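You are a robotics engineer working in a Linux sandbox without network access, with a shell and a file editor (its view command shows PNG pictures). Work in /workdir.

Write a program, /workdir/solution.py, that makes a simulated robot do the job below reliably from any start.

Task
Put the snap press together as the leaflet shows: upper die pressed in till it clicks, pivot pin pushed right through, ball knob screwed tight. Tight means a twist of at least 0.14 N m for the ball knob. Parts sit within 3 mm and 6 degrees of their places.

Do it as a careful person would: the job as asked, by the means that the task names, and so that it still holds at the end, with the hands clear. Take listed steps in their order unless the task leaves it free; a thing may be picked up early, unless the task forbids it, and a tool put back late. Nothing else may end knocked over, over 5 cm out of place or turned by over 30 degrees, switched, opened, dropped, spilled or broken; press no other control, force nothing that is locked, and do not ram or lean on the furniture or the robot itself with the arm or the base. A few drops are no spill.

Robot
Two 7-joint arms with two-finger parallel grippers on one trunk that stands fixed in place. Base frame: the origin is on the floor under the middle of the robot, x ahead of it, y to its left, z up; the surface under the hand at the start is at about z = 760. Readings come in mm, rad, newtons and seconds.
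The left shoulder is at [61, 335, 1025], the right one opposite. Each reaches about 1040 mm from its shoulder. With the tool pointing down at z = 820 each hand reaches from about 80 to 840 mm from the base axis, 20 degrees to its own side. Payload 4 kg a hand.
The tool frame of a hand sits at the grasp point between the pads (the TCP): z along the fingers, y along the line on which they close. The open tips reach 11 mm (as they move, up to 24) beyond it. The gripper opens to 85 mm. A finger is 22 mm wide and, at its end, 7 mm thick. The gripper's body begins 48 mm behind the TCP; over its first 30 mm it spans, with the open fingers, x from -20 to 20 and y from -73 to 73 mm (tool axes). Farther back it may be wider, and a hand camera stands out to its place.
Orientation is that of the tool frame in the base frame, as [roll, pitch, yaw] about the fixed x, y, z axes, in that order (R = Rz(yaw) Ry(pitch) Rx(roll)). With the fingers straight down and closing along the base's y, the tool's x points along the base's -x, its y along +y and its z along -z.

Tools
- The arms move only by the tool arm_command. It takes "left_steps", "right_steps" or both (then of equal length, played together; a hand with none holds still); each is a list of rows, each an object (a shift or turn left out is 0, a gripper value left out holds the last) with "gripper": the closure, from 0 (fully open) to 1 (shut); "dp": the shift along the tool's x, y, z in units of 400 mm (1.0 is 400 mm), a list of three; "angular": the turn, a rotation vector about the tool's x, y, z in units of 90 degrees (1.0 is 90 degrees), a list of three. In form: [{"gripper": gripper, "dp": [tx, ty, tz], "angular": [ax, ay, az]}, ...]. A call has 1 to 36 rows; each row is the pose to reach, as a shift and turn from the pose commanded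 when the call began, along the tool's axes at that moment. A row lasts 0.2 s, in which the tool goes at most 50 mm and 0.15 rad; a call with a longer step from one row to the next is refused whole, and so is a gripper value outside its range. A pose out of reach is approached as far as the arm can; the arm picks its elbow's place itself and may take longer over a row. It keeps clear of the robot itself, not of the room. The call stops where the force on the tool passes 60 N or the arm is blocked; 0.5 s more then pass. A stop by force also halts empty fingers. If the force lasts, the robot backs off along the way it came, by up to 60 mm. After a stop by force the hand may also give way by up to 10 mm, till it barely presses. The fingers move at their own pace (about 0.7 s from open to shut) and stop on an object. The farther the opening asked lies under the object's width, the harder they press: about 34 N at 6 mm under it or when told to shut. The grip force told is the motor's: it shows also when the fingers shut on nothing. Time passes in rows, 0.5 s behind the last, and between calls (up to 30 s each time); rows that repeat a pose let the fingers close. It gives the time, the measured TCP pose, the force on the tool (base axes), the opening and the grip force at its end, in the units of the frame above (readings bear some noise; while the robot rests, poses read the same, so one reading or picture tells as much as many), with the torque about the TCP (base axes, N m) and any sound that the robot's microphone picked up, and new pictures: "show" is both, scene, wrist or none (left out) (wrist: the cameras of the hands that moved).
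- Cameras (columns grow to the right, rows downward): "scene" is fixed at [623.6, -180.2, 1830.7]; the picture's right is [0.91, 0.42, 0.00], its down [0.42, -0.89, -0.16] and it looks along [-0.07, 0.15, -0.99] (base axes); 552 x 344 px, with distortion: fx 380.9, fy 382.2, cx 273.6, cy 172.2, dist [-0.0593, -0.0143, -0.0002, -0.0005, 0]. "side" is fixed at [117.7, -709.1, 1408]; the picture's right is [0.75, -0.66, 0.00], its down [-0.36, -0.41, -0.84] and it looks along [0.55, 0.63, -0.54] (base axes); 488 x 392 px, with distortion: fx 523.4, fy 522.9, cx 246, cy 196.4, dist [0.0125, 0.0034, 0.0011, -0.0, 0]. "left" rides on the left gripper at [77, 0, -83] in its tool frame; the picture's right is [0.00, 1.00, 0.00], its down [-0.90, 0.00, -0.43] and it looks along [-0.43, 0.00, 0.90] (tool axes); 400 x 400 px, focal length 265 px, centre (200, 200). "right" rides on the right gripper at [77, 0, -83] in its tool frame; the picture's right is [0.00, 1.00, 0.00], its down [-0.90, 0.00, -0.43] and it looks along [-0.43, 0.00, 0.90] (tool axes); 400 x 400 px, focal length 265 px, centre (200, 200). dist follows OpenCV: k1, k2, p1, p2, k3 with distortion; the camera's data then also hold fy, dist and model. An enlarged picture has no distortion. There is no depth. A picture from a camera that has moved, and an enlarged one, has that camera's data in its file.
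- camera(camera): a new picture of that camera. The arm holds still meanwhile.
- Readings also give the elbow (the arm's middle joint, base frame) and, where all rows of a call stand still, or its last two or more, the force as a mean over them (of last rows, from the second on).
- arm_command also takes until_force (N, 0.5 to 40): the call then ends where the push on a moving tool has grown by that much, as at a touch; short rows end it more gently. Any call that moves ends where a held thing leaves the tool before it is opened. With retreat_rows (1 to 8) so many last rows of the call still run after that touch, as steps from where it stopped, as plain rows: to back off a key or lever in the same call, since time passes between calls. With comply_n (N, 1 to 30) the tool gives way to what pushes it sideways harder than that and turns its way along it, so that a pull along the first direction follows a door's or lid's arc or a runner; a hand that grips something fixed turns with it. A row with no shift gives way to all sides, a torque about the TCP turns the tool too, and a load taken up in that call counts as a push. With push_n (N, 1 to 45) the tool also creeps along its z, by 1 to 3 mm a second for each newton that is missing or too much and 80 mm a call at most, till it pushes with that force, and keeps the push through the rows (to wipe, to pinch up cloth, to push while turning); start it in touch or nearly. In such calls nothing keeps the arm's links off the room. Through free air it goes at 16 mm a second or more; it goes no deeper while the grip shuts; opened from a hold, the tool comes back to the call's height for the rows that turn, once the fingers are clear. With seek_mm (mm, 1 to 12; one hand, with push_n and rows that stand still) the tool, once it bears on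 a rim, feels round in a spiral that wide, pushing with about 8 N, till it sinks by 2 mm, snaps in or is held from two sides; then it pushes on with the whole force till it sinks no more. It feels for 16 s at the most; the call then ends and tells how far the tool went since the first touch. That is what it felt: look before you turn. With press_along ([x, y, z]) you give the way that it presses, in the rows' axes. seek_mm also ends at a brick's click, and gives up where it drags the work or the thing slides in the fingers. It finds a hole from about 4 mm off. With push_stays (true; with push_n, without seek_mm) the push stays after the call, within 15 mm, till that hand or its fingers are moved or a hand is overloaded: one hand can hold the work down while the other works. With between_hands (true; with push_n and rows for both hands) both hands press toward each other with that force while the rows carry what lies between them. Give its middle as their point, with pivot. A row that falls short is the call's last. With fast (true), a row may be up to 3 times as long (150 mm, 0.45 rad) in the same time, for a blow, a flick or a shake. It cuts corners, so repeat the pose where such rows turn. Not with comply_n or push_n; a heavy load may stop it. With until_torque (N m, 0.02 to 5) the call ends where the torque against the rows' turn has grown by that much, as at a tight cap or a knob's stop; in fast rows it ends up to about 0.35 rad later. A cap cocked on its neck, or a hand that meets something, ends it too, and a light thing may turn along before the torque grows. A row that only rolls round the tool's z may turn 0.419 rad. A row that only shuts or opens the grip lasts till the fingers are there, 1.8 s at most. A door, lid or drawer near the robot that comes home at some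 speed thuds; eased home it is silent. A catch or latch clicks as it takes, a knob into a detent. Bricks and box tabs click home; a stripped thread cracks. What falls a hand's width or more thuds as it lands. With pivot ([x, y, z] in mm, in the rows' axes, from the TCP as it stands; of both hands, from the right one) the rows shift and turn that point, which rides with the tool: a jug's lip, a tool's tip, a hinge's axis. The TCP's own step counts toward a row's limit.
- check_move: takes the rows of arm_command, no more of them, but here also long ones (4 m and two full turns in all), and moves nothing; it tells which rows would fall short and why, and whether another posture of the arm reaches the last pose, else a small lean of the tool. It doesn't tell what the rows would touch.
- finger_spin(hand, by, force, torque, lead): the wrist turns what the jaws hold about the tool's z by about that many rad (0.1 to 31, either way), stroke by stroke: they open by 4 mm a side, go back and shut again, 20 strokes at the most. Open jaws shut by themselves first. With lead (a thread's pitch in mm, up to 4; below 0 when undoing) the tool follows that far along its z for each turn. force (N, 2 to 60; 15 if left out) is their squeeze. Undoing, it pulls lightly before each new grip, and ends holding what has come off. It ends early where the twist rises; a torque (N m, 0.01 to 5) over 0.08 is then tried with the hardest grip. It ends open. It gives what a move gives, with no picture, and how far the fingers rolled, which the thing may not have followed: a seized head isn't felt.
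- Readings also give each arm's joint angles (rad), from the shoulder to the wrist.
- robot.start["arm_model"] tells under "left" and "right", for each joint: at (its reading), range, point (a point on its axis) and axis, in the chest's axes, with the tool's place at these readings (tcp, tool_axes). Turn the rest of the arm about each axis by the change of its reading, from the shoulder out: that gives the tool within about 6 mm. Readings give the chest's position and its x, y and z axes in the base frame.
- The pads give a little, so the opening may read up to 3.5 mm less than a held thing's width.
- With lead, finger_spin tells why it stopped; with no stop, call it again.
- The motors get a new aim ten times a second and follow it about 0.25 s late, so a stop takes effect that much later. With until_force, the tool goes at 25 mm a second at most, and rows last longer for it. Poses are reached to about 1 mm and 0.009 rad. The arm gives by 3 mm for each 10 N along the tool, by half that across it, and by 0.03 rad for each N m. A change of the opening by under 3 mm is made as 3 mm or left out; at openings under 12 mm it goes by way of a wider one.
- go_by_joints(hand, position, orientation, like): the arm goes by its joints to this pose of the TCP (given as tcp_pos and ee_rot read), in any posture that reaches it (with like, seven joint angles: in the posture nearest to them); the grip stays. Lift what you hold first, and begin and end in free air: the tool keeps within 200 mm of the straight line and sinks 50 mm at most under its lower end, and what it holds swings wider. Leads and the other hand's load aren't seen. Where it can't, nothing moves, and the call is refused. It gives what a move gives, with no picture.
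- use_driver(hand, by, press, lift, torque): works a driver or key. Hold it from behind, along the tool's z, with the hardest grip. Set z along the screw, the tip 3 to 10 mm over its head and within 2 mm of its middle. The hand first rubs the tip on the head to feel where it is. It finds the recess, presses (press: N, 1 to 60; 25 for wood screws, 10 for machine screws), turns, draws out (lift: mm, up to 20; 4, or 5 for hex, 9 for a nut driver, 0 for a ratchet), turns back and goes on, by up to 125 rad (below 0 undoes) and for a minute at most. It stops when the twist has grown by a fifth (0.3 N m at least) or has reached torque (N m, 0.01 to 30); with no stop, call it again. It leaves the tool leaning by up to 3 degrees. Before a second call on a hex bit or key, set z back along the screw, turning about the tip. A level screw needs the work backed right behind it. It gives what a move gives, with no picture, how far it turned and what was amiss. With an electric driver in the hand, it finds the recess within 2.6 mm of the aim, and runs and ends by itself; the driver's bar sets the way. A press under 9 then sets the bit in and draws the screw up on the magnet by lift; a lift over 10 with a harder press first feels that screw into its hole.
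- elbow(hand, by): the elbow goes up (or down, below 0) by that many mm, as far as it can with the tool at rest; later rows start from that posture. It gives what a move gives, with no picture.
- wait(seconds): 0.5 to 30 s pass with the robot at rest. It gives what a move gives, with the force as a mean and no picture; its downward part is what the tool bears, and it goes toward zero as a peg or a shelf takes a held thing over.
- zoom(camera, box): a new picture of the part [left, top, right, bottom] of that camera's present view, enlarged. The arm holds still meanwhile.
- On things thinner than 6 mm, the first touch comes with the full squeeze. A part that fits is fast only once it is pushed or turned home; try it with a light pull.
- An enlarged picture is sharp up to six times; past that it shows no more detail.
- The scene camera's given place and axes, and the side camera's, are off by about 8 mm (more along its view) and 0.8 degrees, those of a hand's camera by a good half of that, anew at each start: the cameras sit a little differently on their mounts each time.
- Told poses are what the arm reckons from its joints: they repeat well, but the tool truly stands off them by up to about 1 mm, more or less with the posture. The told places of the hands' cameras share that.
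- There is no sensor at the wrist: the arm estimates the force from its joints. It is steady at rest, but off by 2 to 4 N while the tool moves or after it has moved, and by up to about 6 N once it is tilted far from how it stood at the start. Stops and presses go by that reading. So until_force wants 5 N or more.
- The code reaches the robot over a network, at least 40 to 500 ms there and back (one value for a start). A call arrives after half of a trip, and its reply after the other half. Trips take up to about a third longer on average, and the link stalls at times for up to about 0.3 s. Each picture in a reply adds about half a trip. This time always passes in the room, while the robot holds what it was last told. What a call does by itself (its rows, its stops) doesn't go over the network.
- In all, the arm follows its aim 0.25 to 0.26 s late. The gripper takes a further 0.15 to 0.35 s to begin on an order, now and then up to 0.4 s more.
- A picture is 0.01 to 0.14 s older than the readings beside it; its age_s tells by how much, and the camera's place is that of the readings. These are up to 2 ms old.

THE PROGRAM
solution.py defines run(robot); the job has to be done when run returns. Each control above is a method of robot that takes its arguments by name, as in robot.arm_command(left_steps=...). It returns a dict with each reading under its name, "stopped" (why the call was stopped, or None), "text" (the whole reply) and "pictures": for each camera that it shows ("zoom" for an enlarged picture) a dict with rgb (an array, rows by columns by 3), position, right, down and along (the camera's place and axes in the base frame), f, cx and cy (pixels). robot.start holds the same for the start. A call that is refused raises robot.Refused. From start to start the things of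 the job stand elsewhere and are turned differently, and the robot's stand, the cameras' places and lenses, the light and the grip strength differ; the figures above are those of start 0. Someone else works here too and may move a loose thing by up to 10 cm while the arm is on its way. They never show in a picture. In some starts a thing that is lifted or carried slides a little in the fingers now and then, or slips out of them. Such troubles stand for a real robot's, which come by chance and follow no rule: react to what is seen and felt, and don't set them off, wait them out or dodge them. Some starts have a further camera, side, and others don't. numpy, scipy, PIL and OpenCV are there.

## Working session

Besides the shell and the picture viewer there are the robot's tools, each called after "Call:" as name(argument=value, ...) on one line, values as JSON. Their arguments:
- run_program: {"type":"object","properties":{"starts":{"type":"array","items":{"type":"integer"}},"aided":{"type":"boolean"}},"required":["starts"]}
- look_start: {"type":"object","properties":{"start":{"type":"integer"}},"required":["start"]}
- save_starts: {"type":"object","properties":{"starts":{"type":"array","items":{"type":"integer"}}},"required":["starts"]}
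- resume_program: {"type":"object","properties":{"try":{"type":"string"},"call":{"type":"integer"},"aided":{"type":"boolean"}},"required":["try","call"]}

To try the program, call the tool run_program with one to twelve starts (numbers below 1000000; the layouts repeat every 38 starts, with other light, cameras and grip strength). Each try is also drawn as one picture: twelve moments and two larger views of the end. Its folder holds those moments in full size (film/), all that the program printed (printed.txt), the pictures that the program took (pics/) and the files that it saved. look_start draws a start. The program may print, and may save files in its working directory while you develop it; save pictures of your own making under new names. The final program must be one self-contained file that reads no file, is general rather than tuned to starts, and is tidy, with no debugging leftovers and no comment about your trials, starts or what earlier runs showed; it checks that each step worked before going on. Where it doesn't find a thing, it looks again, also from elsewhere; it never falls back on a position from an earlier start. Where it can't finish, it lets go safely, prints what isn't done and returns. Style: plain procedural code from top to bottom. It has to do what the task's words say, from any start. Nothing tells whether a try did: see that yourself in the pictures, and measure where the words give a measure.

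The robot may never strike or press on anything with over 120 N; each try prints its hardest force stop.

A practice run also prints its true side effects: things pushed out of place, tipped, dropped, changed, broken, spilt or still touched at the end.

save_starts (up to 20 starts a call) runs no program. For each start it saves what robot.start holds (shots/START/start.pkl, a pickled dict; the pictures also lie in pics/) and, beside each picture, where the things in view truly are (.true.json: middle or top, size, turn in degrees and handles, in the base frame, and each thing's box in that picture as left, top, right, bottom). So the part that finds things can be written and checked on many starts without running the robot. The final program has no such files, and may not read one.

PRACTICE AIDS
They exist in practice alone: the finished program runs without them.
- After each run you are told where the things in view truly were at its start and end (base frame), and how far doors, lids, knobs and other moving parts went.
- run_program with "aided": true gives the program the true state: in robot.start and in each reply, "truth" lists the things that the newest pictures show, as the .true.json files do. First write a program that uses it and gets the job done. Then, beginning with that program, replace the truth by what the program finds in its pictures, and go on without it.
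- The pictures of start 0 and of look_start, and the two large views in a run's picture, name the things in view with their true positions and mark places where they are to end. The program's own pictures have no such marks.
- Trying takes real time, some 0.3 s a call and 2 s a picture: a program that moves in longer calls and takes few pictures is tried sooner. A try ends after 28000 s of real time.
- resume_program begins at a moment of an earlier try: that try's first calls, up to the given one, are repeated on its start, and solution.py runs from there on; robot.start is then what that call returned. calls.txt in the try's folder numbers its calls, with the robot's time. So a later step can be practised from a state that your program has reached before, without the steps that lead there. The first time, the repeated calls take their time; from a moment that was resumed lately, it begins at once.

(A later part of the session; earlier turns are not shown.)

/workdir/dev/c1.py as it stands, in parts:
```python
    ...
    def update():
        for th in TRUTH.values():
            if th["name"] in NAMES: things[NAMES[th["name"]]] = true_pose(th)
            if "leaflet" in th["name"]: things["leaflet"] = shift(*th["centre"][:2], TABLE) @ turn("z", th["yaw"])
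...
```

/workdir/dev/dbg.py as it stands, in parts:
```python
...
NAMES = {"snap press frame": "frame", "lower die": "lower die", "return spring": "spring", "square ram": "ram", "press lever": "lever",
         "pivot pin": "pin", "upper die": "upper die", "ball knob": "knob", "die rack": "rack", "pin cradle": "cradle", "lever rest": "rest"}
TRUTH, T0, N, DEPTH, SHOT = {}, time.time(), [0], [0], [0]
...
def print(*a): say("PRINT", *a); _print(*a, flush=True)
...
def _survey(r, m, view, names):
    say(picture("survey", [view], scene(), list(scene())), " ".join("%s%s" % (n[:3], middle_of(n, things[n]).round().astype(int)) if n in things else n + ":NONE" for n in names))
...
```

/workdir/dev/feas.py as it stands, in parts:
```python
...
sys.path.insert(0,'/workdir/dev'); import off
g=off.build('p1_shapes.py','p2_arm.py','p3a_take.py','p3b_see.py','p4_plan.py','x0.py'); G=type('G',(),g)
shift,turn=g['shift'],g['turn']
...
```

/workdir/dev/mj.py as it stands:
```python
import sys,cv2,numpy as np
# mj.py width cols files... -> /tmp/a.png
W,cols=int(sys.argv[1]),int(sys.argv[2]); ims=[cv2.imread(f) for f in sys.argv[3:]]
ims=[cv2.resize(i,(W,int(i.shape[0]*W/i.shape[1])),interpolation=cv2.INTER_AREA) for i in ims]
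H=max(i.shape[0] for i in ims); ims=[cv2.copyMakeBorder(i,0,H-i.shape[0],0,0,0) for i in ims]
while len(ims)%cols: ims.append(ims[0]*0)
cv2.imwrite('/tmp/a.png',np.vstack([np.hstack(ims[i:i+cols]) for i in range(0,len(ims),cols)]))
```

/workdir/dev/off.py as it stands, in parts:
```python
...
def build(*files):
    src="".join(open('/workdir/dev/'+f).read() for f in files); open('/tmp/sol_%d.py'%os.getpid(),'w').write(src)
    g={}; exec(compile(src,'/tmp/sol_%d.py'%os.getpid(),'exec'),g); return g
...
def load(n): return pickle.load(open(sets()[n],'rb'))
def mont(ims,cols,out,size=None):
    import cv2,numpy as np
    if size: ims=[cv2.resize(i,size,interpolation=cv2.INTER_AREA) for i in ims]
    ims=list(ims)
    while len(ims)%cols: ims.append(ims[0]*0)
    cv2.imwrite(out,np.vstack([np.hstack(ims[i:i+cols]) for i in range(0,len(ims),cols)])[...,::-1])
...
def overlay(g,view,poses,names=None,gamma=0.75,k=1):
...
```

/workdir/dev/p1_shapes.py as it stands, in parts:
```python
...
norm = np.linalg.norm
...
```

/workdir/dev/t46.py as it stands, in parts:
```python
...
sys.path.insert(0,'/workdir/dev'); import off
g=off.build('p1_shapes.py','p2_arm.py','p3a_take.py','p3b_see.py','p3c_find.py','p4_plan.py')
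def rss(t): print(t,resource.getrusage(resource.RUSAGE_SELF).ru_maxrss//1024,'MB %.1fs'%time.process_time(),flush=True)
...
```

```bash
cd /workdir/runs; sed -n 1,60p 040_start91/log.txt | cut -c1-200; cat ../dev/x13.py | head -30
```

```text
[16 99s] v01_survey fra[651  41 872] kno[539 238 778] low[507 264 775] lev[ 633 -193  776] spr[544 -24 776] pin[807 -92 778] upp[392 136 772] cra[814 -87 770] res[ 639 -231  768]
[29 141s] calibrated [631.55  64.7  759.99] -54.2 [0.8  0.86 0.85] truth [648.0, 39.0, 872.0] y-54.0 t0 left [ 1.17 -1.05  1.32  0.29 -0.01  0.09]
[37 154s] calibrated [631.67  64.86 760.01] -54.4 [0.8  0.88 0.86 0.77 0.8 ] truth [648.0, 39.0, 872.0] y-54.0 t0 left [ 1.41 -0.55  1.37  0.35 -0.08  0.18]
[53 186s] calibrated [632.45  64.43 760.  ] -54.6 [0.8  0.9  0.95] truth [648.0, 39.0, 872.0] y-54.0 t0 right [ 7.47  5.39  2.71  0.2  -0.02 -0.01]
[60 202s] calibrated [631.88  64.18 759.99] -54.5 [0.79 0.91 0.95 0.94 0.83] truth [648.0, 39.0, 872.0] y-54.0 t0 right [ 6.77  5.88  2.72  0.27  0.05 -0.09]
[65 248s] v02_survey fra[649  40 872] kno[538 238 778] low[506 264 775] lev[ 629 -195  776] spr[542 -26 776] pin[806 -96 778] upp[389 137 772] cra[812 -91 770] res[ 635 -234  768]
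[65 248s] ===== lower die
[72 264s]  v03_r_lowerdie [505.1 262.2 786.2] z[0. 0. 1.] sup 0.92 truth [505.0, 261.0, 786.0] y-44.0 t0
[72 264s]  v04_r_knob [537.3 230.4 804.4] z[0. 0. 1.] sup 0.98 truth [537.0, 230.0, 804.0] y-44.0 t0
[72 264s]  examine lower die [506. 264. 775.] True
[72 270s]  plan right body slope 28 cost 0.8 20
[85 289s]  last_look right lower die [-1.63  1.41 -0.73]
[86 291s]  STOPPED arm_command stopped in row 5 (right hand): the force on the tool passed its limit at 62 N (the readings are from after the stop); the commanded pose is now the me
[86 291s] PRINT lower die: the right arm was stopped on its way
[86 291s] ===== recover
[105 318s] ===== lower die
[111 331s]  v05_r_lowerdie [500.3 264.3 785.8] z[-0.  0.  1.] sup 0.93 truth [500.0, 263.0, 786.0] y-40.0 t0
[111 331s]  v06_r_knob [533.4 233.9 804.4] z[-0. -0.  1.] sup 0.98 truth [533.0, 233.0, 804.0] y-44.0 t0
[111 331s]  examine lower die [505. 262. 786.] True
[111 334s]  plan right body slope 27 cost 0.9 20
[123 354s] PRINT lower die: the lower die is no longer where it was
[123 354s] ===== recover
[141 387s] ===== lower die
[148 398s]  v07_r_lowerdie [468.2 264.9 786.3] z[ 0. -0.  1.] sup 0.90 truth [468.0, 263.0, 786.0] y-34.0 t0
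[148 398s]  v08_r_knob [498.9 230.1 804.7] z[ 0. -0.  1.] sup 0.90 truth [498.0, 229.0, 804.0] y-50.0 t0
[148 398s]  examine lower die [500. 264. 786.] True
[148 401s]  plan left body slope 28 cost 1.0 20
[157 415s]  last_look left lower die [ 0.06 -0.82  0.09]
[165 429s]  grip left lower die 32.6 -> 22.1 [-1.6  2.   3.9]
[166 430s]  STOPPED arm_command stopped in row 3 (left hand): the held thing left the tool; the commanded pose is now the measured one
[166 430s] PRINT lower die: the lower die slipped out of the fingers
[166 430s] ===== recover
[182 455s] ===== lower die
[187 464s]  v09_r_lowerdie [468.1 246.1 786.2] z[0. 0. 1.] sup 0.92 truth [468.0, 245.0, 786.0] y-33.0 t0
[187 465s]  v10_r_knob [501.8 216.7 804.4] z[-0.  0.  1.] sup 0.93 truth [502.0, 216.0, 804.0] y-43.0 t0
[187 465s]  examine lower die [469. 264. 776.] True
[187 467s]  plan left body slope 27 cost 1.1 20
[192 480s]  last_look left lower die [ 0.11 -0.6   0.09]
[196 489s]  grip left lower die 32.6 -> 23.0 [-1.5 -0.7  1.6]
[227 550s]  v11_m_lowerdie moved [ 4.89 -0.5   5.76] [-0.6  0.5 -1.2] sup [0.94 0.97 0.99] [0.96 0.79 0.97] frame moved [-0.  -0.6] 
[250 576s]  v12_m_lowerdie moved [-0.05  0.28 -0.34] [-0.6 -0.3 -0.1] sup [0.99 1.  ] [0.94 0.96] frame moved [-0.5  0.4] 
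[250 576s]  check lower die -0.56 d[ 0.43 -0.12 -0.56] tilt[-0.3  0.6] yaw -0.1 truth [631.0, 64.0, 801.0] y-21.0 t0
[250 576s] ===== spring
[262 592s]  v13_r_spring [540.9 -27.2 775.9] z[-0.  0.  1.] sup 0.98 truth [540.0, -28.0, 776.0] y-115.0 t0
[262 592s]  examine spring [542. -26. 776.] True
[262 593s]  plan right top slope 69 cost 0.5 14
[266 604s]  last_look right spring [-0.37  0.04  0.08]
[274 611s]  grip right spring 40.3 -> 31.4 [-0.5 -0.9  0.5]
[304 667s]  v14_m_spring moved [ 0.26 -0.13  0.31] [ 0.7  0.2 -0.1] sup [0.99 0.77 0.81] [0.97 0.79 0.91] frame moved [ 0.3 -0.2] 
[330 700s]  v15_m_spring moved [-0.4  -0.05  0.13] [-0.4  0.3  0. ] sup [1.  0.9] [1.   0.76] frame moved [ 0.2 -0.2] 
[330 700s]  check spring 0.23 d[-0.69  0.21  0.23] tilt[0.2 0.4] yaw 0.2 truth [631.0, 64.0, 928.0] y-78.0 t0
[330 700s] ===== ram
[342 712s]  v16_survey fra[649  40 872] kno[506 219 778] lev[ 629 -195  776] pin[806 -96 778] upp[389 137 772] cra[812 -91 770] res[ 635 -234  768] lower die:NONE spring:NONE
[342 712s]  novelties [array([848., 402.]), array([423., 278.]), array([750., 531.])]
[347 721s]  v17_r_ram None truth [428.0, 259.0, 813.0] y-35.0 t173
[350 732s]  v18_r_ram None truth [428.0, 259.0, 813.0] y-35.0 t173
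[355 754s]  v19_r_ram [842.5 366.  806.2] z[-0.3  -0.09 -0.95] sup 0.45 truth [428.0, 259.0, 813.0] y-35.0 t173
[355 754s]  examine ram [848. 402. 806.] False
[358 768s]  v20_r_ram [425.1 256.4 812.5] z[ 0. -0.  1.] sup 0.46 truth [428.0, 259.0, 813.0] y-35.0 t173
[360 773s]  v21_r_ram [425.8 256.9 812.6] z[ 0. -0.  1.] sup 0.42 truth [428.0, 259.0, 813.0] y-35.0 t173


class Done(Exception): pass
def report(tag, hand, base, f0, t0):
    d = inv(base) @ tool(hand); R = base[:3, :3].T
    say(tag, "z %.2f" % (tool(hand)[2, 3] - aim(hand, 0)[2, 3]), "d", d[:3, 3], "rot", np.degrees(rotation_of(d)), "F", R @ (force(hand) - f0), "T", R @ (torque(hand) - t0), "top", tool(OTHER[hand])[:3, 3], force(OTHER[hand]), link["heard"])
def put_in(name):
    link["verbose"] = 0; hand = "right"
    f0, t0 = force(hand), torque(hand)
    feel_in(hand, name)
    base = aim(hand, 1.5)
    report("in", hand, base, f0, t0)
    press(hand, UP, 19); report("press", hand, base, f0, t0)
    def up(mm): return inv(tool(hand)) @ raised(tool(hand), mm)
    for mm in (3, 6, 12):
        r = follow(hand, [up(mm), LEVEL, LEVEL]); report("jab %d" % mm, hand, base, f0, t0)
        if "snap" in link["heard"] or tool(hand)[2, 3] > aim(hand, -2)[2, 3]: break
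        press(hand, UP, 19); report("press", hand, base, f0, t0)
    press(hand, UP, 2)
    raise Done
_r2 = run
def run(robot):
    try: _r2(robot)
    except Done: pass
```

```bash
cd /workdir/runs/040_start91; ls | head -100 | tr '\n' ' '; sed -n 60,235p log.txt | cut -c1-150 | grep -v "r_ram None" | head -150
```

```text
calls.txt film film.png log.txt pics printed.txt solution.py state_105.pkl state_1098.pkl state_123.pkl state_1246.pkl state_1326.pkl state_1403.pkl state_141.pkl state_1518.pkl state_166.pkl state_182.pkl state_250.pkl state_330.pkl state_437.pkl state_454.pkl state_560.pkl state_576.pkl state_65.pkl state_674.pkl state_687.pkl state_790.pkl state_804.pkl state_86.pkl state_953.pkl v01_survey.jpg v01_survey.pkl v02_survey.jpg v02_survey.pkl v03_r_lowerdie.jpg v03_r_lowerdie.pkl v04_r_knob.jpg v04_r_knob.pkl v05_r_lowerdie.jpg v05_r_lowerdie.pkl v06_r_knob.jpg v06_r_knob.pkl v07_r_lowerdie.jpg v07_r_lowerdie.pkl v08_r_knob.jpg v08_r_knob.pkl v09_r_lowerdie.jpg v09_r_lowerdie.pkl v100_r_ram.jpg v100_r_ram.pkl v101_r_ram.jpg v101_r_ram.pkl v102_r_ram.jpg v102_r_ram.pkl v103_r_ram.jpg v103_r_ram.pkl v104_m_spring.jpg v104_m_spring.pkl v105_survey.jpg v105_survey.pkl v106_r_ram.jpg v106_r_ram.pkl v107_r_ram.jpg v107_r_ram.pkl v108_r_ram.jpg v108_r_ram.pkl v109_r_ram.jpg v109_r_ram.pkl v10_r_knob.jpg v10_r_knob.pkl v110_r_ram.jpg v110_r_ram.pkl v111_r_ram.jpg v111_r_ram.pkl v112_r_ram.jpg v112_r_ram.pkl v113_r_ram.jpg v113_r_ram.pkl v114_r_ram.jpg v114_r_ram.pkl v115_r_ram.jpg v115_r_ram.pkl v116_r_ram.jpg v116_r_ram.pkl v117_r_upperdie.jpg v117_r_upperdie.pkl v118_m_ram.jpg v118_m_ram.pkl v119_m_ram.jpg v119_m_ram.pkl v11_m_lowerdie.jpg v11_m_lowerdie.pkl v120_m_ram.jpg v120_m_ram.pkl v121_r_upperdie.jpg v121_r_upperdie.pkl v122_m_upperdie.jpg v122_m_upperdie.pkl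 v123_m_upperdie.jpg v123_m_upperdie.pkl [360 773s]  v21_r_ram [425.8 256.9 812.6] z[ 0. -0.  1.] sup 0.42 truth [428.0, 259.0, 813.0] y-35.0 t173
[363 791s]  v22_r_ram [428.3 260.3 813.3] z[-0.07 -0.1   0.99] sup 0.72 truth [428.0, 259.0, 813.0] y-35.0 t173
[363 791s]  examine ram [427. 255. 812.] False
[370 811s]  v23_r_ram [752.5 536.3 770.9] z[-0.37  0.93 -0.01] sup 0.47 truth [428.0, 259.0, 813.0] y-35.0 t173
[375 832s]  v24_r_ram [779.6 487.5 779.2] z[ 0.59 -0.8  -0.13] sup 0.47 truth [428.0, 259.0, 813.0] y-35.0 t173
[375 832s]  examine ram [750. 531. 806.] False
[378 846s]  v25_r_ram [425.1 256.3 812.5] z[ 0. -0.  1.] sup 0.47 truth [428.0, 259.0, 813.0] y-35.0 t173
[380 850s]  v26_r_ram [425.6 256.7 812.6] z[ 0. -0.  1.] sup 0.40 truth [428.0, 259.0, 813.0] y-35.0 t173
[383 870s]  v27_r_ram [428.2 260.3 813.4] z[-0.06 -0.1   0.99] sup 0.70 truth [428.0, 259.0, 813.0] y-35.0 t173
[383 870s]  examine ram [427. 254. 812.] False
[386 883s]  v28_r_ram [626.1  51.7 812.5] z[-0. -0.  1.] sup 0.43 truth [428.0, 259.0, 813.0] y-35.0 t173
[405 918s]  examine ram [626.  52. 812.] False
[425 954s]  v36_r_ram [920.8 188.7 773.5] z[ 0.97 -0.21  0.11] sup 0.48 truth [428.0, 259.0, 813.0] y-35.0 t173
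[431 966s]  v37_r_ram [927.4 204.1 770.7] z[0.98 0.05 0.17] sup 0.43 truth [428.0, 259.0, 813.0] y-35.0 t173
[437 987s]  v38_r_ram [902.4 235.7 778.8] z[ 0.38 -0.92 -0.05] sup 0.62 truth [428.0, 259.0, 813.0] y-35.0 t173
[437 987s]  examine ram [921. 189. 773.] False
[437 987s] PRINT ram: the ram was not found
[437 987s] ===== recover
[454 1015s]  v39_m_spring moved [ 0.24 -0.09 -0.03] [0.  0.  0.1] sup [0.95 0.93] [0.87 0.83] frame moved [ 0.2 -0.2] 
[454 1015s]  check spring 0.07 d[-0.63  0.3   0.07] tilt[0.2 0.4] yaw 0.1 truth [631.0, 64.0, 928.0] y-78.0 t0
[454 1015s] ===== ram
[466 1025s]  v40_survey fra[649  40 873] kno[506 219 778] lev[ 629 -195  776] pin[806 -96 778] upp[389 137 772] cra[812 -91 770] res[ 635 -234  768] l
[466 1025s]  novelties [array([892., 453.]), array([424., 278.]), array([529., 193.])]
[471 1034s]  v41_r_ram [852.7 423.  773.5] z[-0.43 -0.9   0.01] sup 0.44 truth [428.0, 259.0, 813.0] y-35.0 t173
[483 1068s]  v43_r_ram [858.1 482.3 803.3] z[ 0.66 -0.66 -0.37] sup 0.51 truth [428.0, 259.0, 813.0] y-35.0 t173
[483 1068s]  examine ram [892. 453. 806.] False
[488 1080s]  v44_r_ram [424.7 256.2 812.5] z[ 0. -0.  1.] sup 0.46 truth [428.0, 259.0, 813.0] y-35.0 t173
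[495 1105s]  v46_r_ram [428.1 260.2 813.4] z[-0.07 -0.1   0.99] sup 0.70 truth [428.0, 259.0, 813.0] y-35.0 t173
[495 1105s]  examine ram [427. 255. 812.] False
[508 1144s]  examine ram [529. 193. 806.] False
[510 1154s]  v50_r_ram [431.6 256.7 812.5] z[ 0. -0.  1.] sup 0.46 truth [428.0, 255.0, 813.0] y-30.0 t172
[514 1174s]  v52_r_ram [429.2 256.4 813.2] z[0.14 0.03 0.99] sup 0.68 truth [428.0, 255.0, 813.0] y-30.0 t172
[514 1174s]  examine ram [427. 254. 812.] False
[524 1193s]  v53_r_ram [911.8 245.  768.4] z[-0.31  0.94  0.15] sup 0.43 truth [428.0, 255.0, 813.0] y-30.0 t172
[527 1210s]  v54_r_ram [926.8 224.2 811.1] z[-0.47 -0.17 -0.87] sup 0.48 truth [428.0, 255.0, 813.0] y-30.0 t172
[527 1210s]  examine ram [909. 205. 807.] False
[547 1245s]  v60_r_ram [857.1 306.  771.4] z[ 0.29 -0.95  0.1 ] sup 0.43 truth [428.0, 255.0, 813.0] y-30.0 t172
[554 1256s]  v61_r_ram [880.5 290.9 767.9] z[ 0.32 -0.95  0.01] sup 0.64 truth [428.0, 255.0, 813.0] y-30.0 t172
[560 1278s]  v62_r_ram [894.2 294.4 797.1] z[ 0.33 -0.94 -0.01] sup 0.65 truth [428.0, 255.0, 813.0] y-30.0 t172
[560 1278s]  examine ram [857. 306. 771.] False
[560 1278s] PRINT ram: the ram was not found
[560 1278s] ===== recover
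[576 1309s]  v63_m_spring moved [ 0.31  0.11 -1.27] [ 0.5 -0.1  0. ] sup [0.78 0.61] [0.88 0.81] frame moved [-0.5 -0.3] 
[576 1309s]  check spring -1.19 d[ 0.36  0.71 -1.19] tilt[ 0.3 -0.1] yaw 0.3 truth [631.0, 64.0, 928.0] y-78.0 t0
[576 1309s] ===== ram
[588 1319s]  v64_survey fra[649  41 873] kno[503 217 778] lev[ 629 -195  776] pin[806 -96 778] upp[389 137 772] cra[812 -91 770] res[ 635 -234  768] l
[588 1319s]  novelties [array([908., 352.]), array([1019.,  315.]), array([679., 563.])]
[593 1328s]  v65_r_ram [867.5 380.7 771.9] z[-0.35  0.93  0.1 ] sup 0.44 truth [428.0, 255.0, 813.0] y-30.0 t172
[598 1338s]  v66_r_ram [864.8 381.5 775.8] z[-0.37  0.93  0.06] sup 0.42 truth [428.0, 255.0, 813.0] y-30.0 t172
[607 1366s]  v67_r_ram [951.4 315.1 825.3] z[ 0.35 -0.94 -0.05] sup 0.46 truth [428.0, 255.0, 813.0] y-30.0 t172
[607 1366s]  examine ram [908. 352. 806.] False
[623 1416s]  examine ram [1019.  315.  806.] False
[624 1431s]  STOPPED go_by_joints stopped (left hand): the arm was blocked; the commanded pose is now the measured one
[635 1463s]  examine ram [679. 563. 806.] False
[651 1509s]  v76_r_ram [429.4 256.7 813.4] z[0.13 0.04 0.99] sup 0.74 truth [428.0, 255.0, 813.0] y-30.0 t172
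[651 1509s]  examine ram [436. 255. 812.] False
[674 1545s] PRINT ram: the ram was not found
[674 1545s] ===== recover
[687 1560s]  v83_m_spring moved [-0.78  0.06  1.16] [-0. -0. -0.] sup [1.   0.66] [0.95 0.83] frame moved [-0.1 -0. ] 
[687 1560s]  check spring -0.01 d[-0.36  0.72 -0.01] tilt[ 0.2 -0.1] yaw 0.4 truth [631.0, 64.0, 928.0] y-78.0 t0
[687 1560s] ===== ram
[699 1571s]  v84_survey fra[649  40 873] kno[503 217 778] lev[ 629 -195  776] pin[806 -96 778] upp[389 137 772] cra[812 -91 770] res[ 635 -234  768] l
[699 1571s]  novelties [array([932., 208.]), array([940.,  84.]), array([679., 563.])]
[714 1618s]  examine ram [932. 208. 806.] False
[725 1676s]  v90_r_ram [933.1  95.6 839. ] z[ 0.97 -0.05  0.22] sup 0.44 truth [428.0, 255.0, 813.0] y-30.0 t172
[725 1676s]  examine ram [940.  84. 806.] False
[742 1725s]  examine ram [679. 563. 806.] False
[761 1762s]  v96_r_ram [ 572.1 -368.7  812.5] z[-0.  0.  1.] sup 0.50 truth [428.0, 255.0, 813.0] y-30.0 t172
[770 1788s]  examine ram [ 572. -369.  812.] False
[784 1818s]  v101_r_ram [433.8 257.3 812.8] z[-0.  0.  1.] sup 0.44 truth [428.0, 255.0, 813.0] y-30.0 t172
[787 1837s]  v102_r_ram [429.  256.4 813.3] z[0.14 0.03 0.99] sup 0.71 truth [428.0, 255.0, 813.0] y-30.0 t172
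[787 1837s]  examine ram [436. 258. 812.] False
[790 1847s] PRINT ram: the ram was not found
[790 1847s] ===== recover
[804 1866s]  v104_m_spring moved [ 0.58  0.49 -0.57] [-0.2  0.6  0. ] sup [0.65 1.  ] [0.87 0.97] frame moved [-0.2 -0.2] 
[804 1866s]  check spring -0.78 d[ 0.34  1.36 -0.78] tilt[0.8 0.1] yaw 0.5 truth [627.0, 61.0, 928.0] y-76.0 t0
[804 1866s] ===== ram
[816 1876s]  v105_survey fra[645  39 873] kno[503 217 778] lev[ 629 -195  776] pin[806 -96 778] upp[389 137 772] cra[812 -91 770] res[ 635 -234  768] 
[816 1876s]  novelties [array([877., 315.]), array([729., 375.]), array([681., 560.])]
[831 1920s]  examine ram [877. 315. 806.] False
[842 1963s]  v111_r_ram [767.7 342.7 830.2] z[ 0.85  0.41 -0.32] sup 0.43 truth [428.0, 255.0, 813.0] y-30.0 t172
[842 1963s]  examine ram [729. 375. 806.] False
[853 2000s]  examine ram [681. 560. 806.] False
[859 2022s]  STOPPED go_by_joints stopped (left hand): the force on the tool passed its limit at 62 N (the readings are from after the stop); the comm
[860 2024s]  STOPPED go_by_joints stopped (left hand): the arm was blocked (hand on something outside); the commanded pose is now the measured one
[861 2025s]  STOPPED go_by_joints stopped (left hand): the force on the tool passed its limit at 61 N (the readings are from after the stop); the comm
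[862 2026s]  STOPPED go_by_joints stopped (left hand): the force on the tool passed its limit at 66 N (the readings are from after the stop); the comm
[862 2026s]  travel failed left
[874 2048s]  v115_r_ram [409.4 201.  812.3] z[ 0. -0.  1.] sup 0.51 truth [402.0, 198.0, 813.0] y-31.0 t170
[883 2074s]  v116_r_ram [402.7 198.7 813. ] z[0.16 0.04 0.99] sup 0.82 truth [402.0, 198.0, 813.0] y-31.0 t170
[883 2074s]  v117_r_upperdie [387.6 137.2 772.3] z[-0.  0.  1.] sup 0.88 truth [387.0, 136.0, 772.0] y-80.0 t180
[883 2074s]  examine ram [436. 255. 812.] True
[883 2075s]  plan left shank slope 26 cost 1.4 69
[894 2095s]  last_look left ram [0.03 0.51 0.11]
[902 2100s]  grip left ram 25.0 -> 16.0 [ 2.  -1.3  0.1]
[917 2120s]  travel failed right
[917 2121s]  travel failed right
[926 2138s]  v118_m_ram moved [-0.47  0.23  0.25] [0.  0.1 0. ] sup [0.95 0.88 0.87] [0.88 0.95 0.89] frame moved [-0.1  0.1] 
[937 2153s]  ease l went 4.3 short 3.43 F [0.56 1.21 3.1 ]
[938 2161s]  STOPPED arm_command stopped in row 8 (left hand): it sank and bears again, or is held from two sides; the commanded pose is now the measu
[938 2161s]  press l 8 z 31.8 [1.5 0.1]
[940 2165s]  v119_m_ram moved [ 0.21 -0.09 -0.41] [ 0.   0.7 -0. ] sup [0.95] [0.81] frame moved [-0.7 -0. ] 
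[940 2165s]  seat_ram True d[ 1.86 -0.17 37.19] tilt[-1.4 -1.9] yaw 89.9
[953 2178s]  v120_m_ram moved [ 0.68  0.25 -0.13] [-0.   0.4  0.1] sup [0.98 0.85] [0.79 0.86] frame moved [1. 0.] 
[953 2178s]  check ram -0.18 d[-0.27  0.24 -0.18] tilt[ 0.4 -0. ] yaw -0.1 truth [627.0, 61.0, 910.0] y-52.0 t180
[953 2178s] ===== upper die
[959 2186s]  v121_r_upperdie [387.6 137.6 772.4] z[0. 0. 1.] sup 0.97 truth [387.0, 136.0, 772.0] y-80.0 t180
[959 2186s]  examine upper die [388. 137. 772.] True
[959 2188s]  plan right stem slope 89 cost 7.4 12
[969 2209s]  last_look right upper die [-0.44 -0.15 -0.62]
[978 2217s]  grip right upper die 16.3 -> 8.0 [-0.4 -1.6 -0.6]
[980 2221s]  hand_over right [515. 134. 873.]
[1002 2264s]  v122_m_upperdie moved [ 0.11  0.37 -0.12] [0.2 1.1 0. ] sup [0.93 1.  ] [0.96 0.97] frame moved [ 0.9 -0.1] 
[1011 2274s]  grip left upper die 30.4 -> 21.1 [-1.1  1.1  1.9]
[1047 2349s]  v123_m_upperdie moved [ 1.21 -0.97  0.44] [ 0.1 -0.1  0.1] sup [1.   1.   0.98] [0.98 0.97 0.58] frame moved [-0.5 -0.5] 
[1058 2373s]  press r 40.0 z 982.5 [ 1.7 39.1]
[1059 2378s]  press r 40.0 z 982.2 [ 1.8 40.8]
[1059 2378s]  hold_down right 40 True [-10.3  -6.8  40.8] slope 47
[1073 2414s]  press l 12 z -0.6 [-13.1  40.8]
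[1074 2419s]  press l 17 z -0.4 [-18.1  41.1]
[1075 2425s]  press l 22 z 0.2 [-22.3  41.1]
```

```bash
cd /workdir; python3 - <<'E'
import json,glob
for n in (15,):
    f=sorted(glob.glob(f'shots/{n}/pics/*scene*.true.json'))[0]
    d=json.load(open(f))
    for t in (d if isinstance(d,list) else d.get('things',d)): print({k:t[k] for k in t if k not in('box','handles')})
E
```

```text
{'name': 'snap press frame', 'centre': [648.0, 39.0, 872.0], 'size': [210.0, 100.0, 223.0], 'yaw': -54.0, 'tilt': 0, 'foot_top_z': [760.0, 983.0]}
{'name': 'lower die', 'centre': [505.0, 261.0, 786.0], 'size': [24.0, 24.0, 31.0], 'yaw': -44.0, 'tilt': 0, 'foot_top_z': [771.0, 802.0]}
{'name': 'return spring', 'centre': [540.0, -28.0, 776.0], 'size': [31.0, 31.0, 32.0], 'yaw': -115.0, 'tilt': 0, 'foot_top_z': [760.0, 792.0]}
{'name': 'square ram', 'centre': [473.0, 293.0, 812.0], 'size': [33.0, 33.0, 93.0], 'yaw': -44.0, 'tilt': 180, 'foot_top_z': [766.0, 859.0]}
{'name': 'press lever', 'centre': [626.0, -198.0, 785.0], 'size': [214.0, 18.0, 34.0], 'yaw': 131.0, 'tilt': 0, 'foot_top_z': [768.0, 802.0]}
{'name': 'pivot pin', 'centre': [805.0, -98.0, 778.0], 'size': [18.0, 18.0, 50.0], 'yaw': -51.0, 'tilt': 90, 'foot_top_z': [767.0, 788.0]}
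{'name': 'upper die', 'centre': [387.0, 136.0, 772.0], 'size': [22.0, 22.0, 25.0], 'yaw': -80.0, 'tilt': 180, 'foot_top_z': [760.0, 785.0]}
{'name': 'ball knob', 'centre': [537.0, 230.0, 804.0], 'size': [36.0, 36.0, 37.0], 'yaw': -44.0, 'tilt': 0, 'foot_top_z': [786.0, 823.0]}
{'name': 'die rack', 'centre': [505.0, 261.0, 779.0], 'size': [140.0, 56.0, 38.0], 'yaw': -44.0, 'tilt': 0, 'foot_top_z': [760.0, 798.0]}
{'name': 'snap press leaflet', 'centre': [738.0, 303.0, 893.0], 'size': [420.0, 193.0, 265.0], 'yaw': -56.0, 'tilt': 0, 'foot_top_z': [760.0, 1025.0]}
{'name': 'lever rest', 'centre': [633.0, -239.0, 768.0], 'size': [150.0, 70.0, 16.0], 'yaw': -41.0, 'tilt': 0, 'foot_top_z': [760.0, 776.0]}
```

```bash
cd /workdir/runs/040_start91; python3 - <<'E'
import pickle,cv2,numpy as np
S=pickle.load(open('v02_survey.pkl','rb')); v=S['views'][0]
im=v['rgb']; print(im.shape)
cv2.imwrite('/tmp/b.png',cv2.resize(im[0:700,400:1400,::-1],None,fx=1.2,fy=1.2))
E
python3 ../../dev/mj.py 1100 1 v03_r_lowerdie.jpg v22_r_ram.jpg
```

```text
(1032, 1656, 3)
```

View /tmp/b.png

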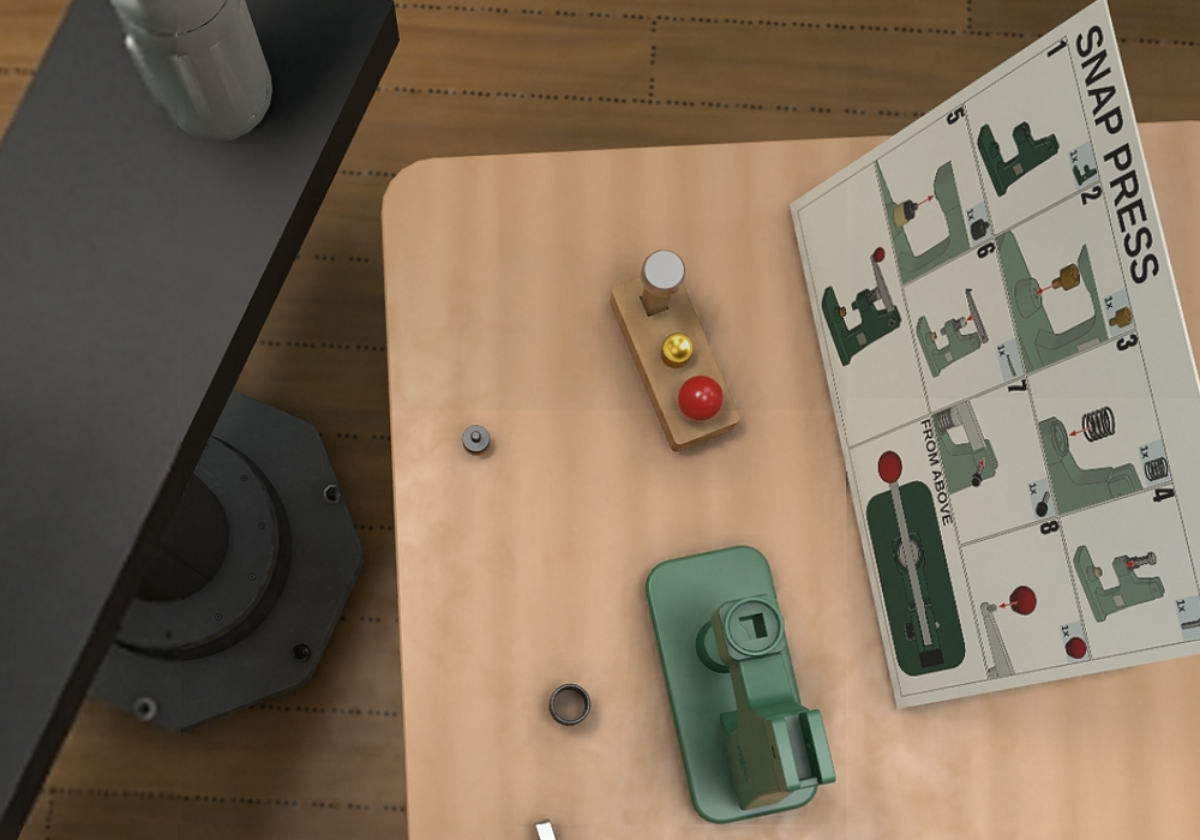

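View /tmp/a.png

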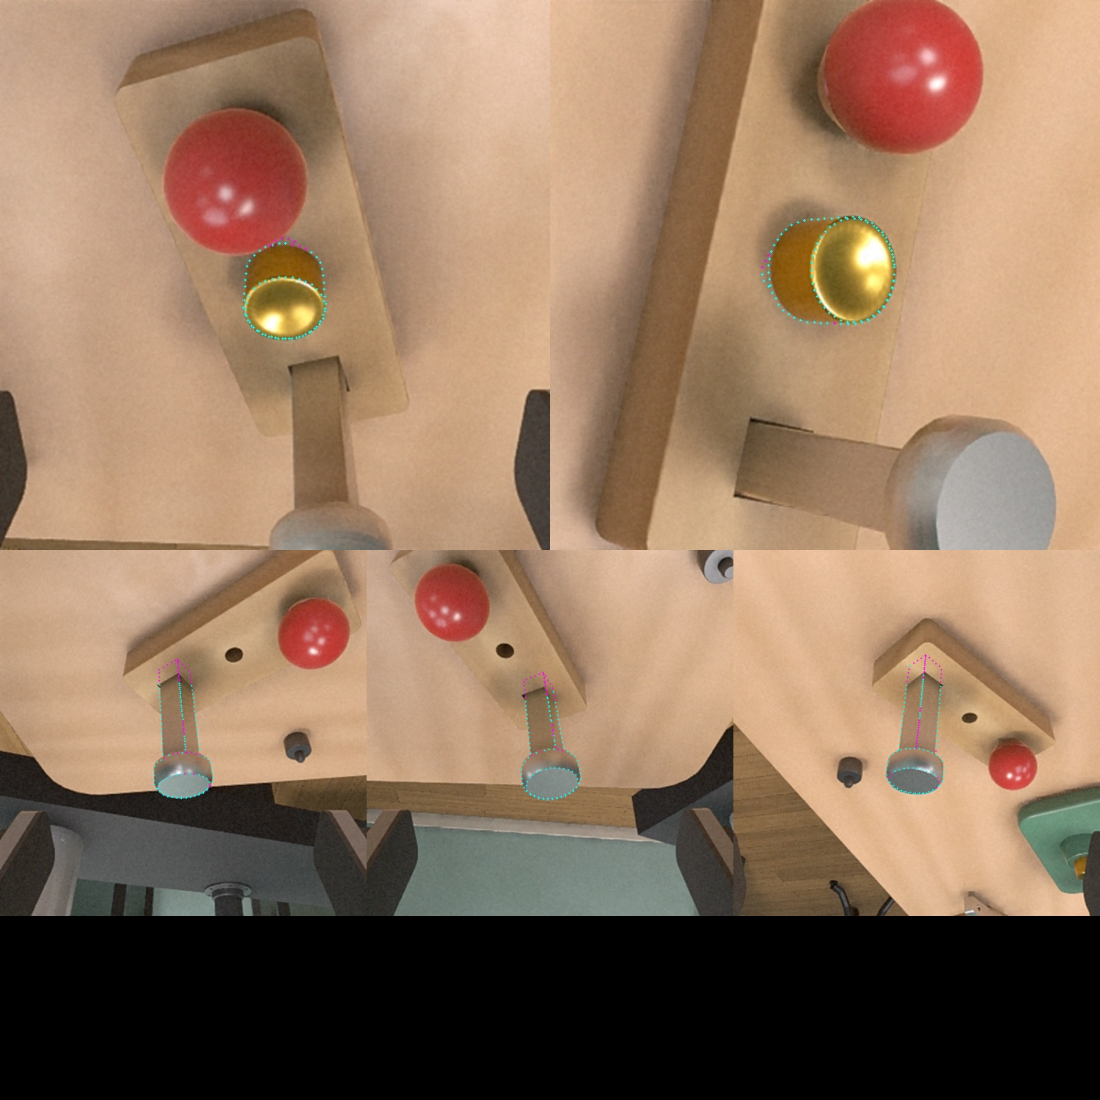

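```bash
cd /workdir/runs; for d in 039_* 040_*; do echo -n "$d: "; grep -m1 v02_survey $d/log.txt | grep -o -E "[a-z]{3}\[" | tr -d '[\n' ; echo; done; cat ../dev/off.py; ls -d 0[23]*_start* | wc -l
```

```text
039_start117: fraleaknolowlevramsprpinuppcraracres
039_start77: fraleaknolowlevramsprpinuppcraracres
039_start78: fraleaknolowlevramsprpinuppracres
039_start80: fraleaknolowlevramsprpinuppcraracres
039_start81: fraleaknolowlevramsprpinuppcraracres
039_start82: fraleaknolowlevramsprpinuppracres
039_start84: fraleaknolowlevramsprpinuppracres
039_start87: fraleaknolowlevramsprpinuppracres
039_start93: fraleaknolowlevramsprpinuppcraracres
039_start94: fraleaknolowlevramsprpinuppcraracres
040_start115: fraleaknolowlevramsprpinuppcraracres
040_start83: fraleaknolowlevramsprpinuppcraracres
040_start85: fraleaknolowlevramsprpinuppcraracres
040_start86: fraleaknolowlevramsprpinuppcraracres
040_start88: fraleaknolowlevramsprpinuppcraracres
040_start89: fraleaknolowlevramsprpinuppracres
040_start90: fraleaknolowlevramsprpinuppcraracres
040_start91: fraknolowlevsprpinuppcrares
040_start92: fraknolowlevramsprpinuppcraracres
040_start95: fraleaknolowlevramsprpinuppcraracres
import sys,glob,pickle,json,os
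def build(*files):
    src="".join(open('/workdir/dev/'+f).read() for f in files); open('/tmp/sol_%d.py'%os.getpid(),'w').write(src)
    g={}; exec(compile(src,'/tmp/sol_%d.py'%os.getpid(),'exec'),g); return g
def sets():
    return {int(f.split('start')[1].split('/')[0]):f for f in sorted(glob.glob('/workdir/runs/02[345]_start*/views.pkl'))}
def load(n): return pickle.load(open(sets()[n],'rb'))
def mont(ims,cols,out,size=None):
    import cv2,numpy as np
    if size: ims=[cv2.resize(i,size,interpolation=cv2.INTER_AREA) for i in ims]
    ims=list(ims)
    while len(ims)%cols: ims.append(ims[0]*0)
    cv2.imwrite(out,np.vstack([np.hstack(ims[i:i+cols]) for i in range(0,len(ims),cols)])[...,::-1])
def prep(g,n):
    import numpy as np
    V=load(n)
    g['eyes'].update(scene=np.eye(4),left=np.eye(4),right=np.eye(4))
    for k,v in V.items():
        for w in (v if isinstance(v,list) else [v]):
            if isinstance(w,dict) and 'rgb' in w: w.setdefault('nudge',np.eye(4))
    T={g['NAMES'][k]:g['true_pose'](t) for k,t in V['truth'].items() if k in g['NAMES']}
    for k,t in V['truth'].items():
        if 'leaflet' in k: T['leaflet']=g['shift'](*t['centre'][:2],760)@g['turn']('z',t['yaw'])
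    return V,T
def overlay(g,view,poses,names=None,gamma=0.75,k=1):
    import numpy as np,cv2
    im=(255*(view['rgb']/255.)**gamma).astype(np.uint8).copy()
    if k!=1: im=cv2.resize(im,None,fx=k,fy=k,interpolation=cv2.INTER_CUBIC)
    for name in names or poses:
        P,W=g['outline'](name,poses,view)
        if len(P)==0: continue
        s,nr,sz=g['across'](view,P,W); ok=g['edge_gaps'](view,s,nr)[0]<1+0.4/sz
        for p,o in zip((s+0.5)*k-0.5,ok): cv2.circle(im,(int(round(p[0])),int(round(p[1]))),1 if k>1 else 0,(0,255,255) if o else (255,0,255),-1)
    return im
60
```

```bash
cd /workdir/dev; cat > sv.py <<'E'
import sys,glob,pickle,json,re,time
sys.path.insert(0,'/workdir/dev')
import off,numpy as np,cv2
g=off.build('p1_shapes.py','p2_arm.py','p3a_take.py','p3b_see.py','p3c_find.py')
np.set_printoptions(precision=2,suppress=True,linewidth=200)
NAMES = {"snap press frame": "frame", "lower die": "lower die", "return spring": "spring", "square ram": "ram", "press lever": "lever",
         "pivot pin": "pin", "upper die": "upper die", "ball knob": "knob", "die rack": "rack", "pin cradle": "cradle", "lever rest": "rest","snap press leaflet":"leaflet"}
def truth(run):
    n=int(run.split('start')[1])%38
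    f=sorted(glob.glob(f'/workdir/shots/{n}/pics/*scene*.true.json'))
    if not f: return {}
    d=json.load(open(f[0])); d=d if isinstance(d,list) else d.get('things',[])
    return {NAMES[t['name']]:t for t in d}
def load(run,k=2):
    S=pickle.load(open(f'/workdir/runs/{run}/v0{k}_survey.pkl','rb')); g['eyes'].update(S['eyes']); g['things'].clear(); g['fitted'].clear()
    return S,S['views'][0]
def runs(): return [f.split('/')[-2] for f in sorted(glob.glob('/workdir/runs/*/v02_survey.pkl')) if __import__('os').path.exists(f.replace('v02','v01'))]
E
python3 - <<'E'
import sys; sys.path.insert(0,'/workdir/dev')
from sv import *
print(runs())
ims=[]
for run in ('040_start91','040_start92'):
    S,v=load(run); g['things']['frame']=S['things']['frame']; T=truth(run)['leaflet']
    P=g['shift'](*T['centre'][:2],760)@g['turn']('z',T['yaw'])
    v['top']=g['table_top'](v)
    c=g['candidates']('leaflet',v,np.array([650,-60]),520,~g['covered'](v,g['rivals']('leaflet',g['things'])))
    print(run,T['centre'],T['yaw'],[(round(s,2),p[:2,3],round(g['heading'](p))) for s,p in c])
    R=g['refined']('leaflet',c[0][1],[dict(v)],g['things'],g['STANDING'])
    print(R[:3,3],g['heading'](R),g['support']('leaflet',{'leaflet':R},v),g['support']('leaflet',{'leaflet':P},v))
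    im=off.overlay(g,v,{'leaflet':P,**{'frame':S['things']['frame']}},k=1.01)
    ims+=[im,np.dstack([(g['colours'](v)['print']*255).astype(np.uint8)]*3)]
off.mont(ims,2,'/tmp/a.png',(828,516))
E
```

```text
['025_start38', '026_start38', '026_start39', '026_start40', '026_start41', '026_start42', '026_start43', '026_start44', '026_start45', '026_start47', '026_start48', '026_start49', '034_start50', '034_start51', '034_start52', '034_start53', '034_start54', '034_start55', '034_start56', '034_start57', '034_start76', '034_start79', '039_start117', '039_start77', '039_start78', '039_start80', '039_start81', '039_start82', '039_start84', '039_start87', '039_start93', '039_start94', '040_start115', '040_start83', '040_start85', '040_start86', '040_start88', '040_start89', '040_start90', '040_start91', '040_start92', '040_start95']
040_start91 [738.0, 303.0, 893.0] -56.0 [(0.56, array([778. , 394.4]), -54), (0.47, array([733.2, 304.8]), 126)]
[782.26 375.44 759.95] -55.72318322774902 (0.3696969696969697, np.float64(1427.2933977087393)) (0.6657223796033994, np.float64(1507.025579745599))Traceback (most recent call last):
  File "<stdin>", line 6, in <module>
KeyError: 'leaflet'
```

View /tmp/a.png

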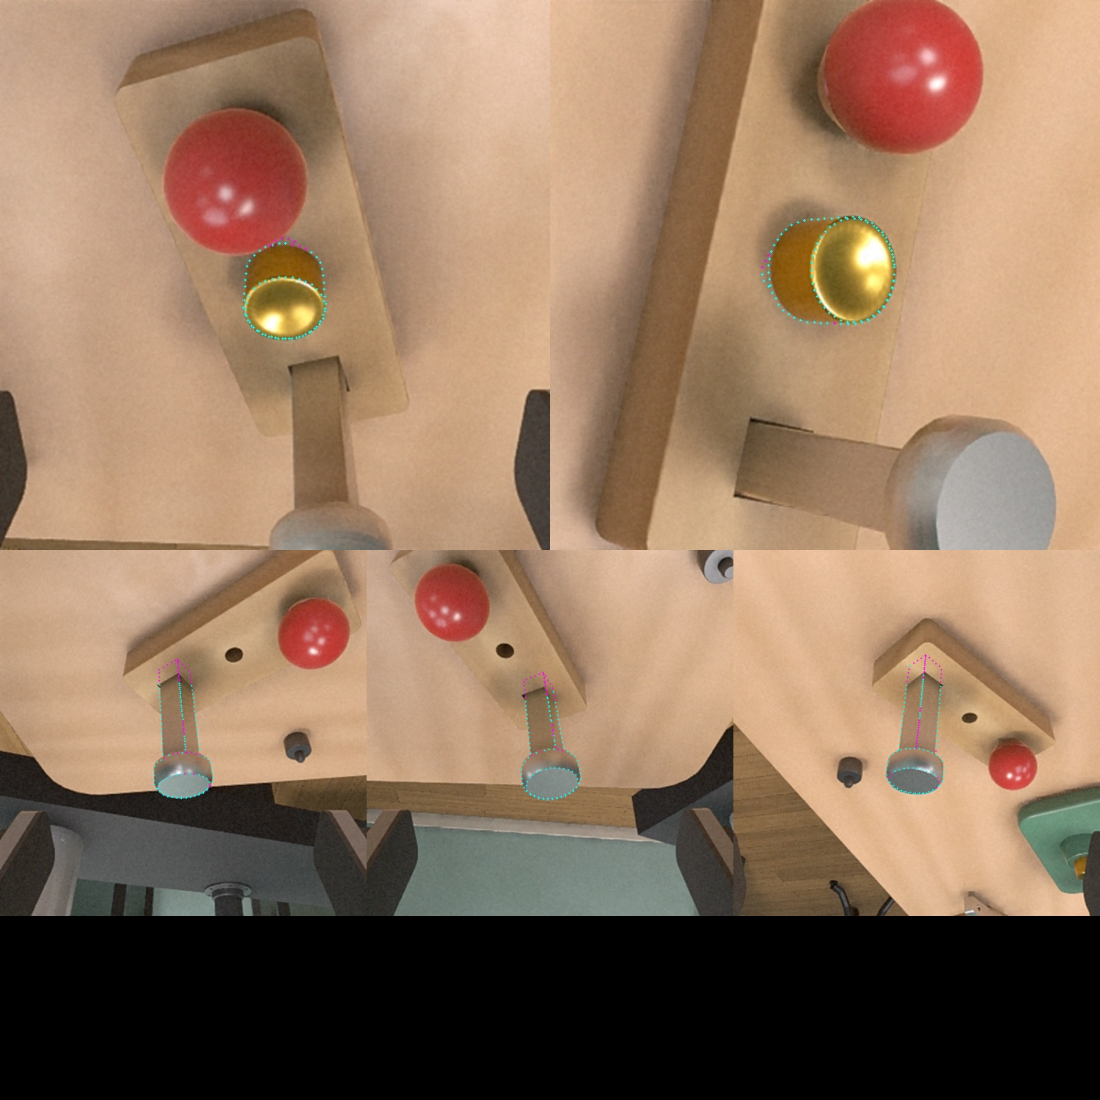

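```bash
cd /workdir/dev; sed -i "s#f=sorted(glob.glob(f'/workdir/shots/{n}/pics/\*scene\*.true.json'))#f=sorted(glob.glob(f'/workdir/shots/{n}/pics/*.true.json'))#" sv.py
python3 - <<'E'
import re
s=open('/workdir/dev/sv.py').read()
s=s.replace("""    d=json.load(open(f[0])); d=d if isinstance(d,list) else d.get('things',[])
    return {NAMES[t['name']]:t for t in d}""","""    T={}
    for x in f:
        d=json.load(open(x)); d=d if isinstance(d,list) else d.get('things',[])
        T.update({NAMES[t['name']]:t for t in d})
    return T""")
open('/workdir/dev/sv.py','w').write(s)
E
python3 - <<'E'
import sys; sys.path.insert(0,'/workdir/dev')
from sv import *
for run in runs():
    S,v=load(run); T=truth(run); out=[]
    for name in g['SHAPES']:
        P=S['things'].get(name); t=T.get(name)
        if P is None: out.append(name[:3]+(':MISS' if t else ':-'))
        elif t:
            m=g['middle_of'](name,P); d=np.linalg.norm(m[:2]-t['centre'][:2]); dz=m[2]-t['centre'][2]
            if d>12 or abs(dz)>12 or name=='leaflet': out.append('%s d%.0f z%.0f'%(name[:3],d,dz)+(' yaw%.0f sup%.2f'%((g['heading'](P)-t['yaw']+180)%360-180,g['support'](name,S['things'],v)[0]) if name=='leaflet' else ''))
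        else: out.append(name[:3]+':notruth')
    print(run,int(run.split('start')[1])%38,' '.join(out), T.get('leaflet',{}).get('centre'))
E
```

```text
025_start38 0 res:MISS lea:notruth None
026_start38 0 res:MISS lea:notruth None
026_start39 1 res:MISS cra:notruth lea:notruth None
026_start40 2 rac:notruth res:MISS lea:notruth None
026_start41 3 rac:notruth res:MISS lea:notruth None
026_start42 4 rac:notruth res:MISS lea:notruth None
026_start43 5 res:MISS lea:notruth None
026_start44 6 res:MISS cra:notruth lea:notruth None
026_start45 7 res:MISS lea:notruth None
026_start47 9 rac:notruth res:MISS cra:notruth lea:notruth None
026_start48 10 res:MISS cra:notruth lea:notruth None
026_start49 11 fra:notruth low:notruth spr:notruth ram:notruth upp:notruth lev:notruth pin:notruth kno:notruth rac:notruth res:- cra:notruth lea:notruth None
034_start50 12 kno d13 z-26 cra:notruth lea:notruth None
034_start51 13 kno d9 z-26 lea:notruth None
034_start52 14 kno d11 z-26 cra:MISS lea d17 z-1 yaw1 sup0.48 [850.0, 2.0, 893.0]
034_start53 15 kno d4 z-26 cra:notruth lea d8 z-1 yaw0 sup0.78 [738.0, 303.0, 893.0]
034_start54 16 lea:notruth None
034_start55 17 kno d6 z-26 rac:notruth lea:notruth None
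034_start56 18 upp:MISS pin d359 z7 kno d8 z-26 cra:MISS lea:notruth None
034_start57 19 lev d19 z-8 pin d15 z-0 res d15 z-0 cra d14 z0 lea:notruth None
034_start76 0 kno d5 z-26 lea:notruth None
034_start79 3 kno d4 z-26 rac:notruth cra:MISS lea:notruth None
039_start117 3 rac:notruth lea:notruth None
039_start77 1 cra:notruth lea:notruth None
039_start78 2 rac:notruth cra:MISS lea:notruth None
039_start80 4 rac:notruth lea:notruth None
039_start81 5 lea:notruth None
039_start82 6 cra:- lea:notruth None
039_start84 8 cra:MISS lea:notruth None
039_start87 11 fra:notruth low:notruth spr:notruth ram:notruth upp:notruth lev:notruth pin:notruth kno:notruth rac:notruth res:notruth cra:- lea:notruth None
039_start93 17 rac:notruth lea:notruth None
039_start94 18 lea:notruth None
040_start115 1 cra:notruth lea:notruth None
040_start83 7 lea:notruth None
040_start85 9 rac:notruth cra:notruth lea:notruth None
040_start86 10 cra:notruth lea:notruth None
040_start88 12 cra:notruth lea:notruth None
040_start89 13 cra:MISS lea:notruth None
040_start90 14 lea d3 z-1 yaw0 sup0.83 [850.0, 2.0, 893.0]
040_start91 15 ram:MISS kno d8 z-26 rac:MISS cra:notruth lea:MISS [738.0, 303.0, 893.0]
040_start92 16 pin d378 z-1 cra d377 z0 lea:- None
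040_start95 19 lea:notruth None
```

```bash
cd /workdir/dev; python3 - <<'E'
import sys; sys.path.insert(0,'/workdir/dev')
from sv import *
ims=[]
for run in ('040_start91','040_start92'):
    S,v=load(run); g['things']['frame']=S['things']['frame']
    v['top']=g['table_top'](v)
    c=g['candidates']('leaflet',v,np.array([650,-60]),520,~g['covered'](v,g['rivals']('leaflet',g['things'])))
    print(run,[(round(s,2),p[:2,3],round(g['heading'](p))) for s,p in c])
    R=g['refined']('leaflet',c[0][1],[dict(v)],g['things'],g['STANDING'])
    print(R[:3,3],g['heading'](R),g['support']('leaflet',{'leaflet':R},v))
    im=off.overlay(g,v,{**S['things'],'leaflet':R},k=1.01)
    ims+=[im,np.dstack([(g['colours'](v)['print']*255).astype(np.uint8)]*3)]
off.mont(ims,2,'/tmp/a.png',(828,516))
E
```

```text
040_start91 [(0.56, array([778. , 394.4]), -54), (0.47, array([733.2, 304.8]), 126)]
[782.26 375.44 759.95] -55.72318322774902 (0.3696969696969697, np.float64(1427.2933977087393))
040_start92 [(0.46, array([1091.6,  176.8]), -6), (0.41, array([1021.2,  183.2]), 180)]
[1086.73  171.62  759.96] -9.841505026374168 (0.22865853658536586, np.float64(1372.1236774547556))
```

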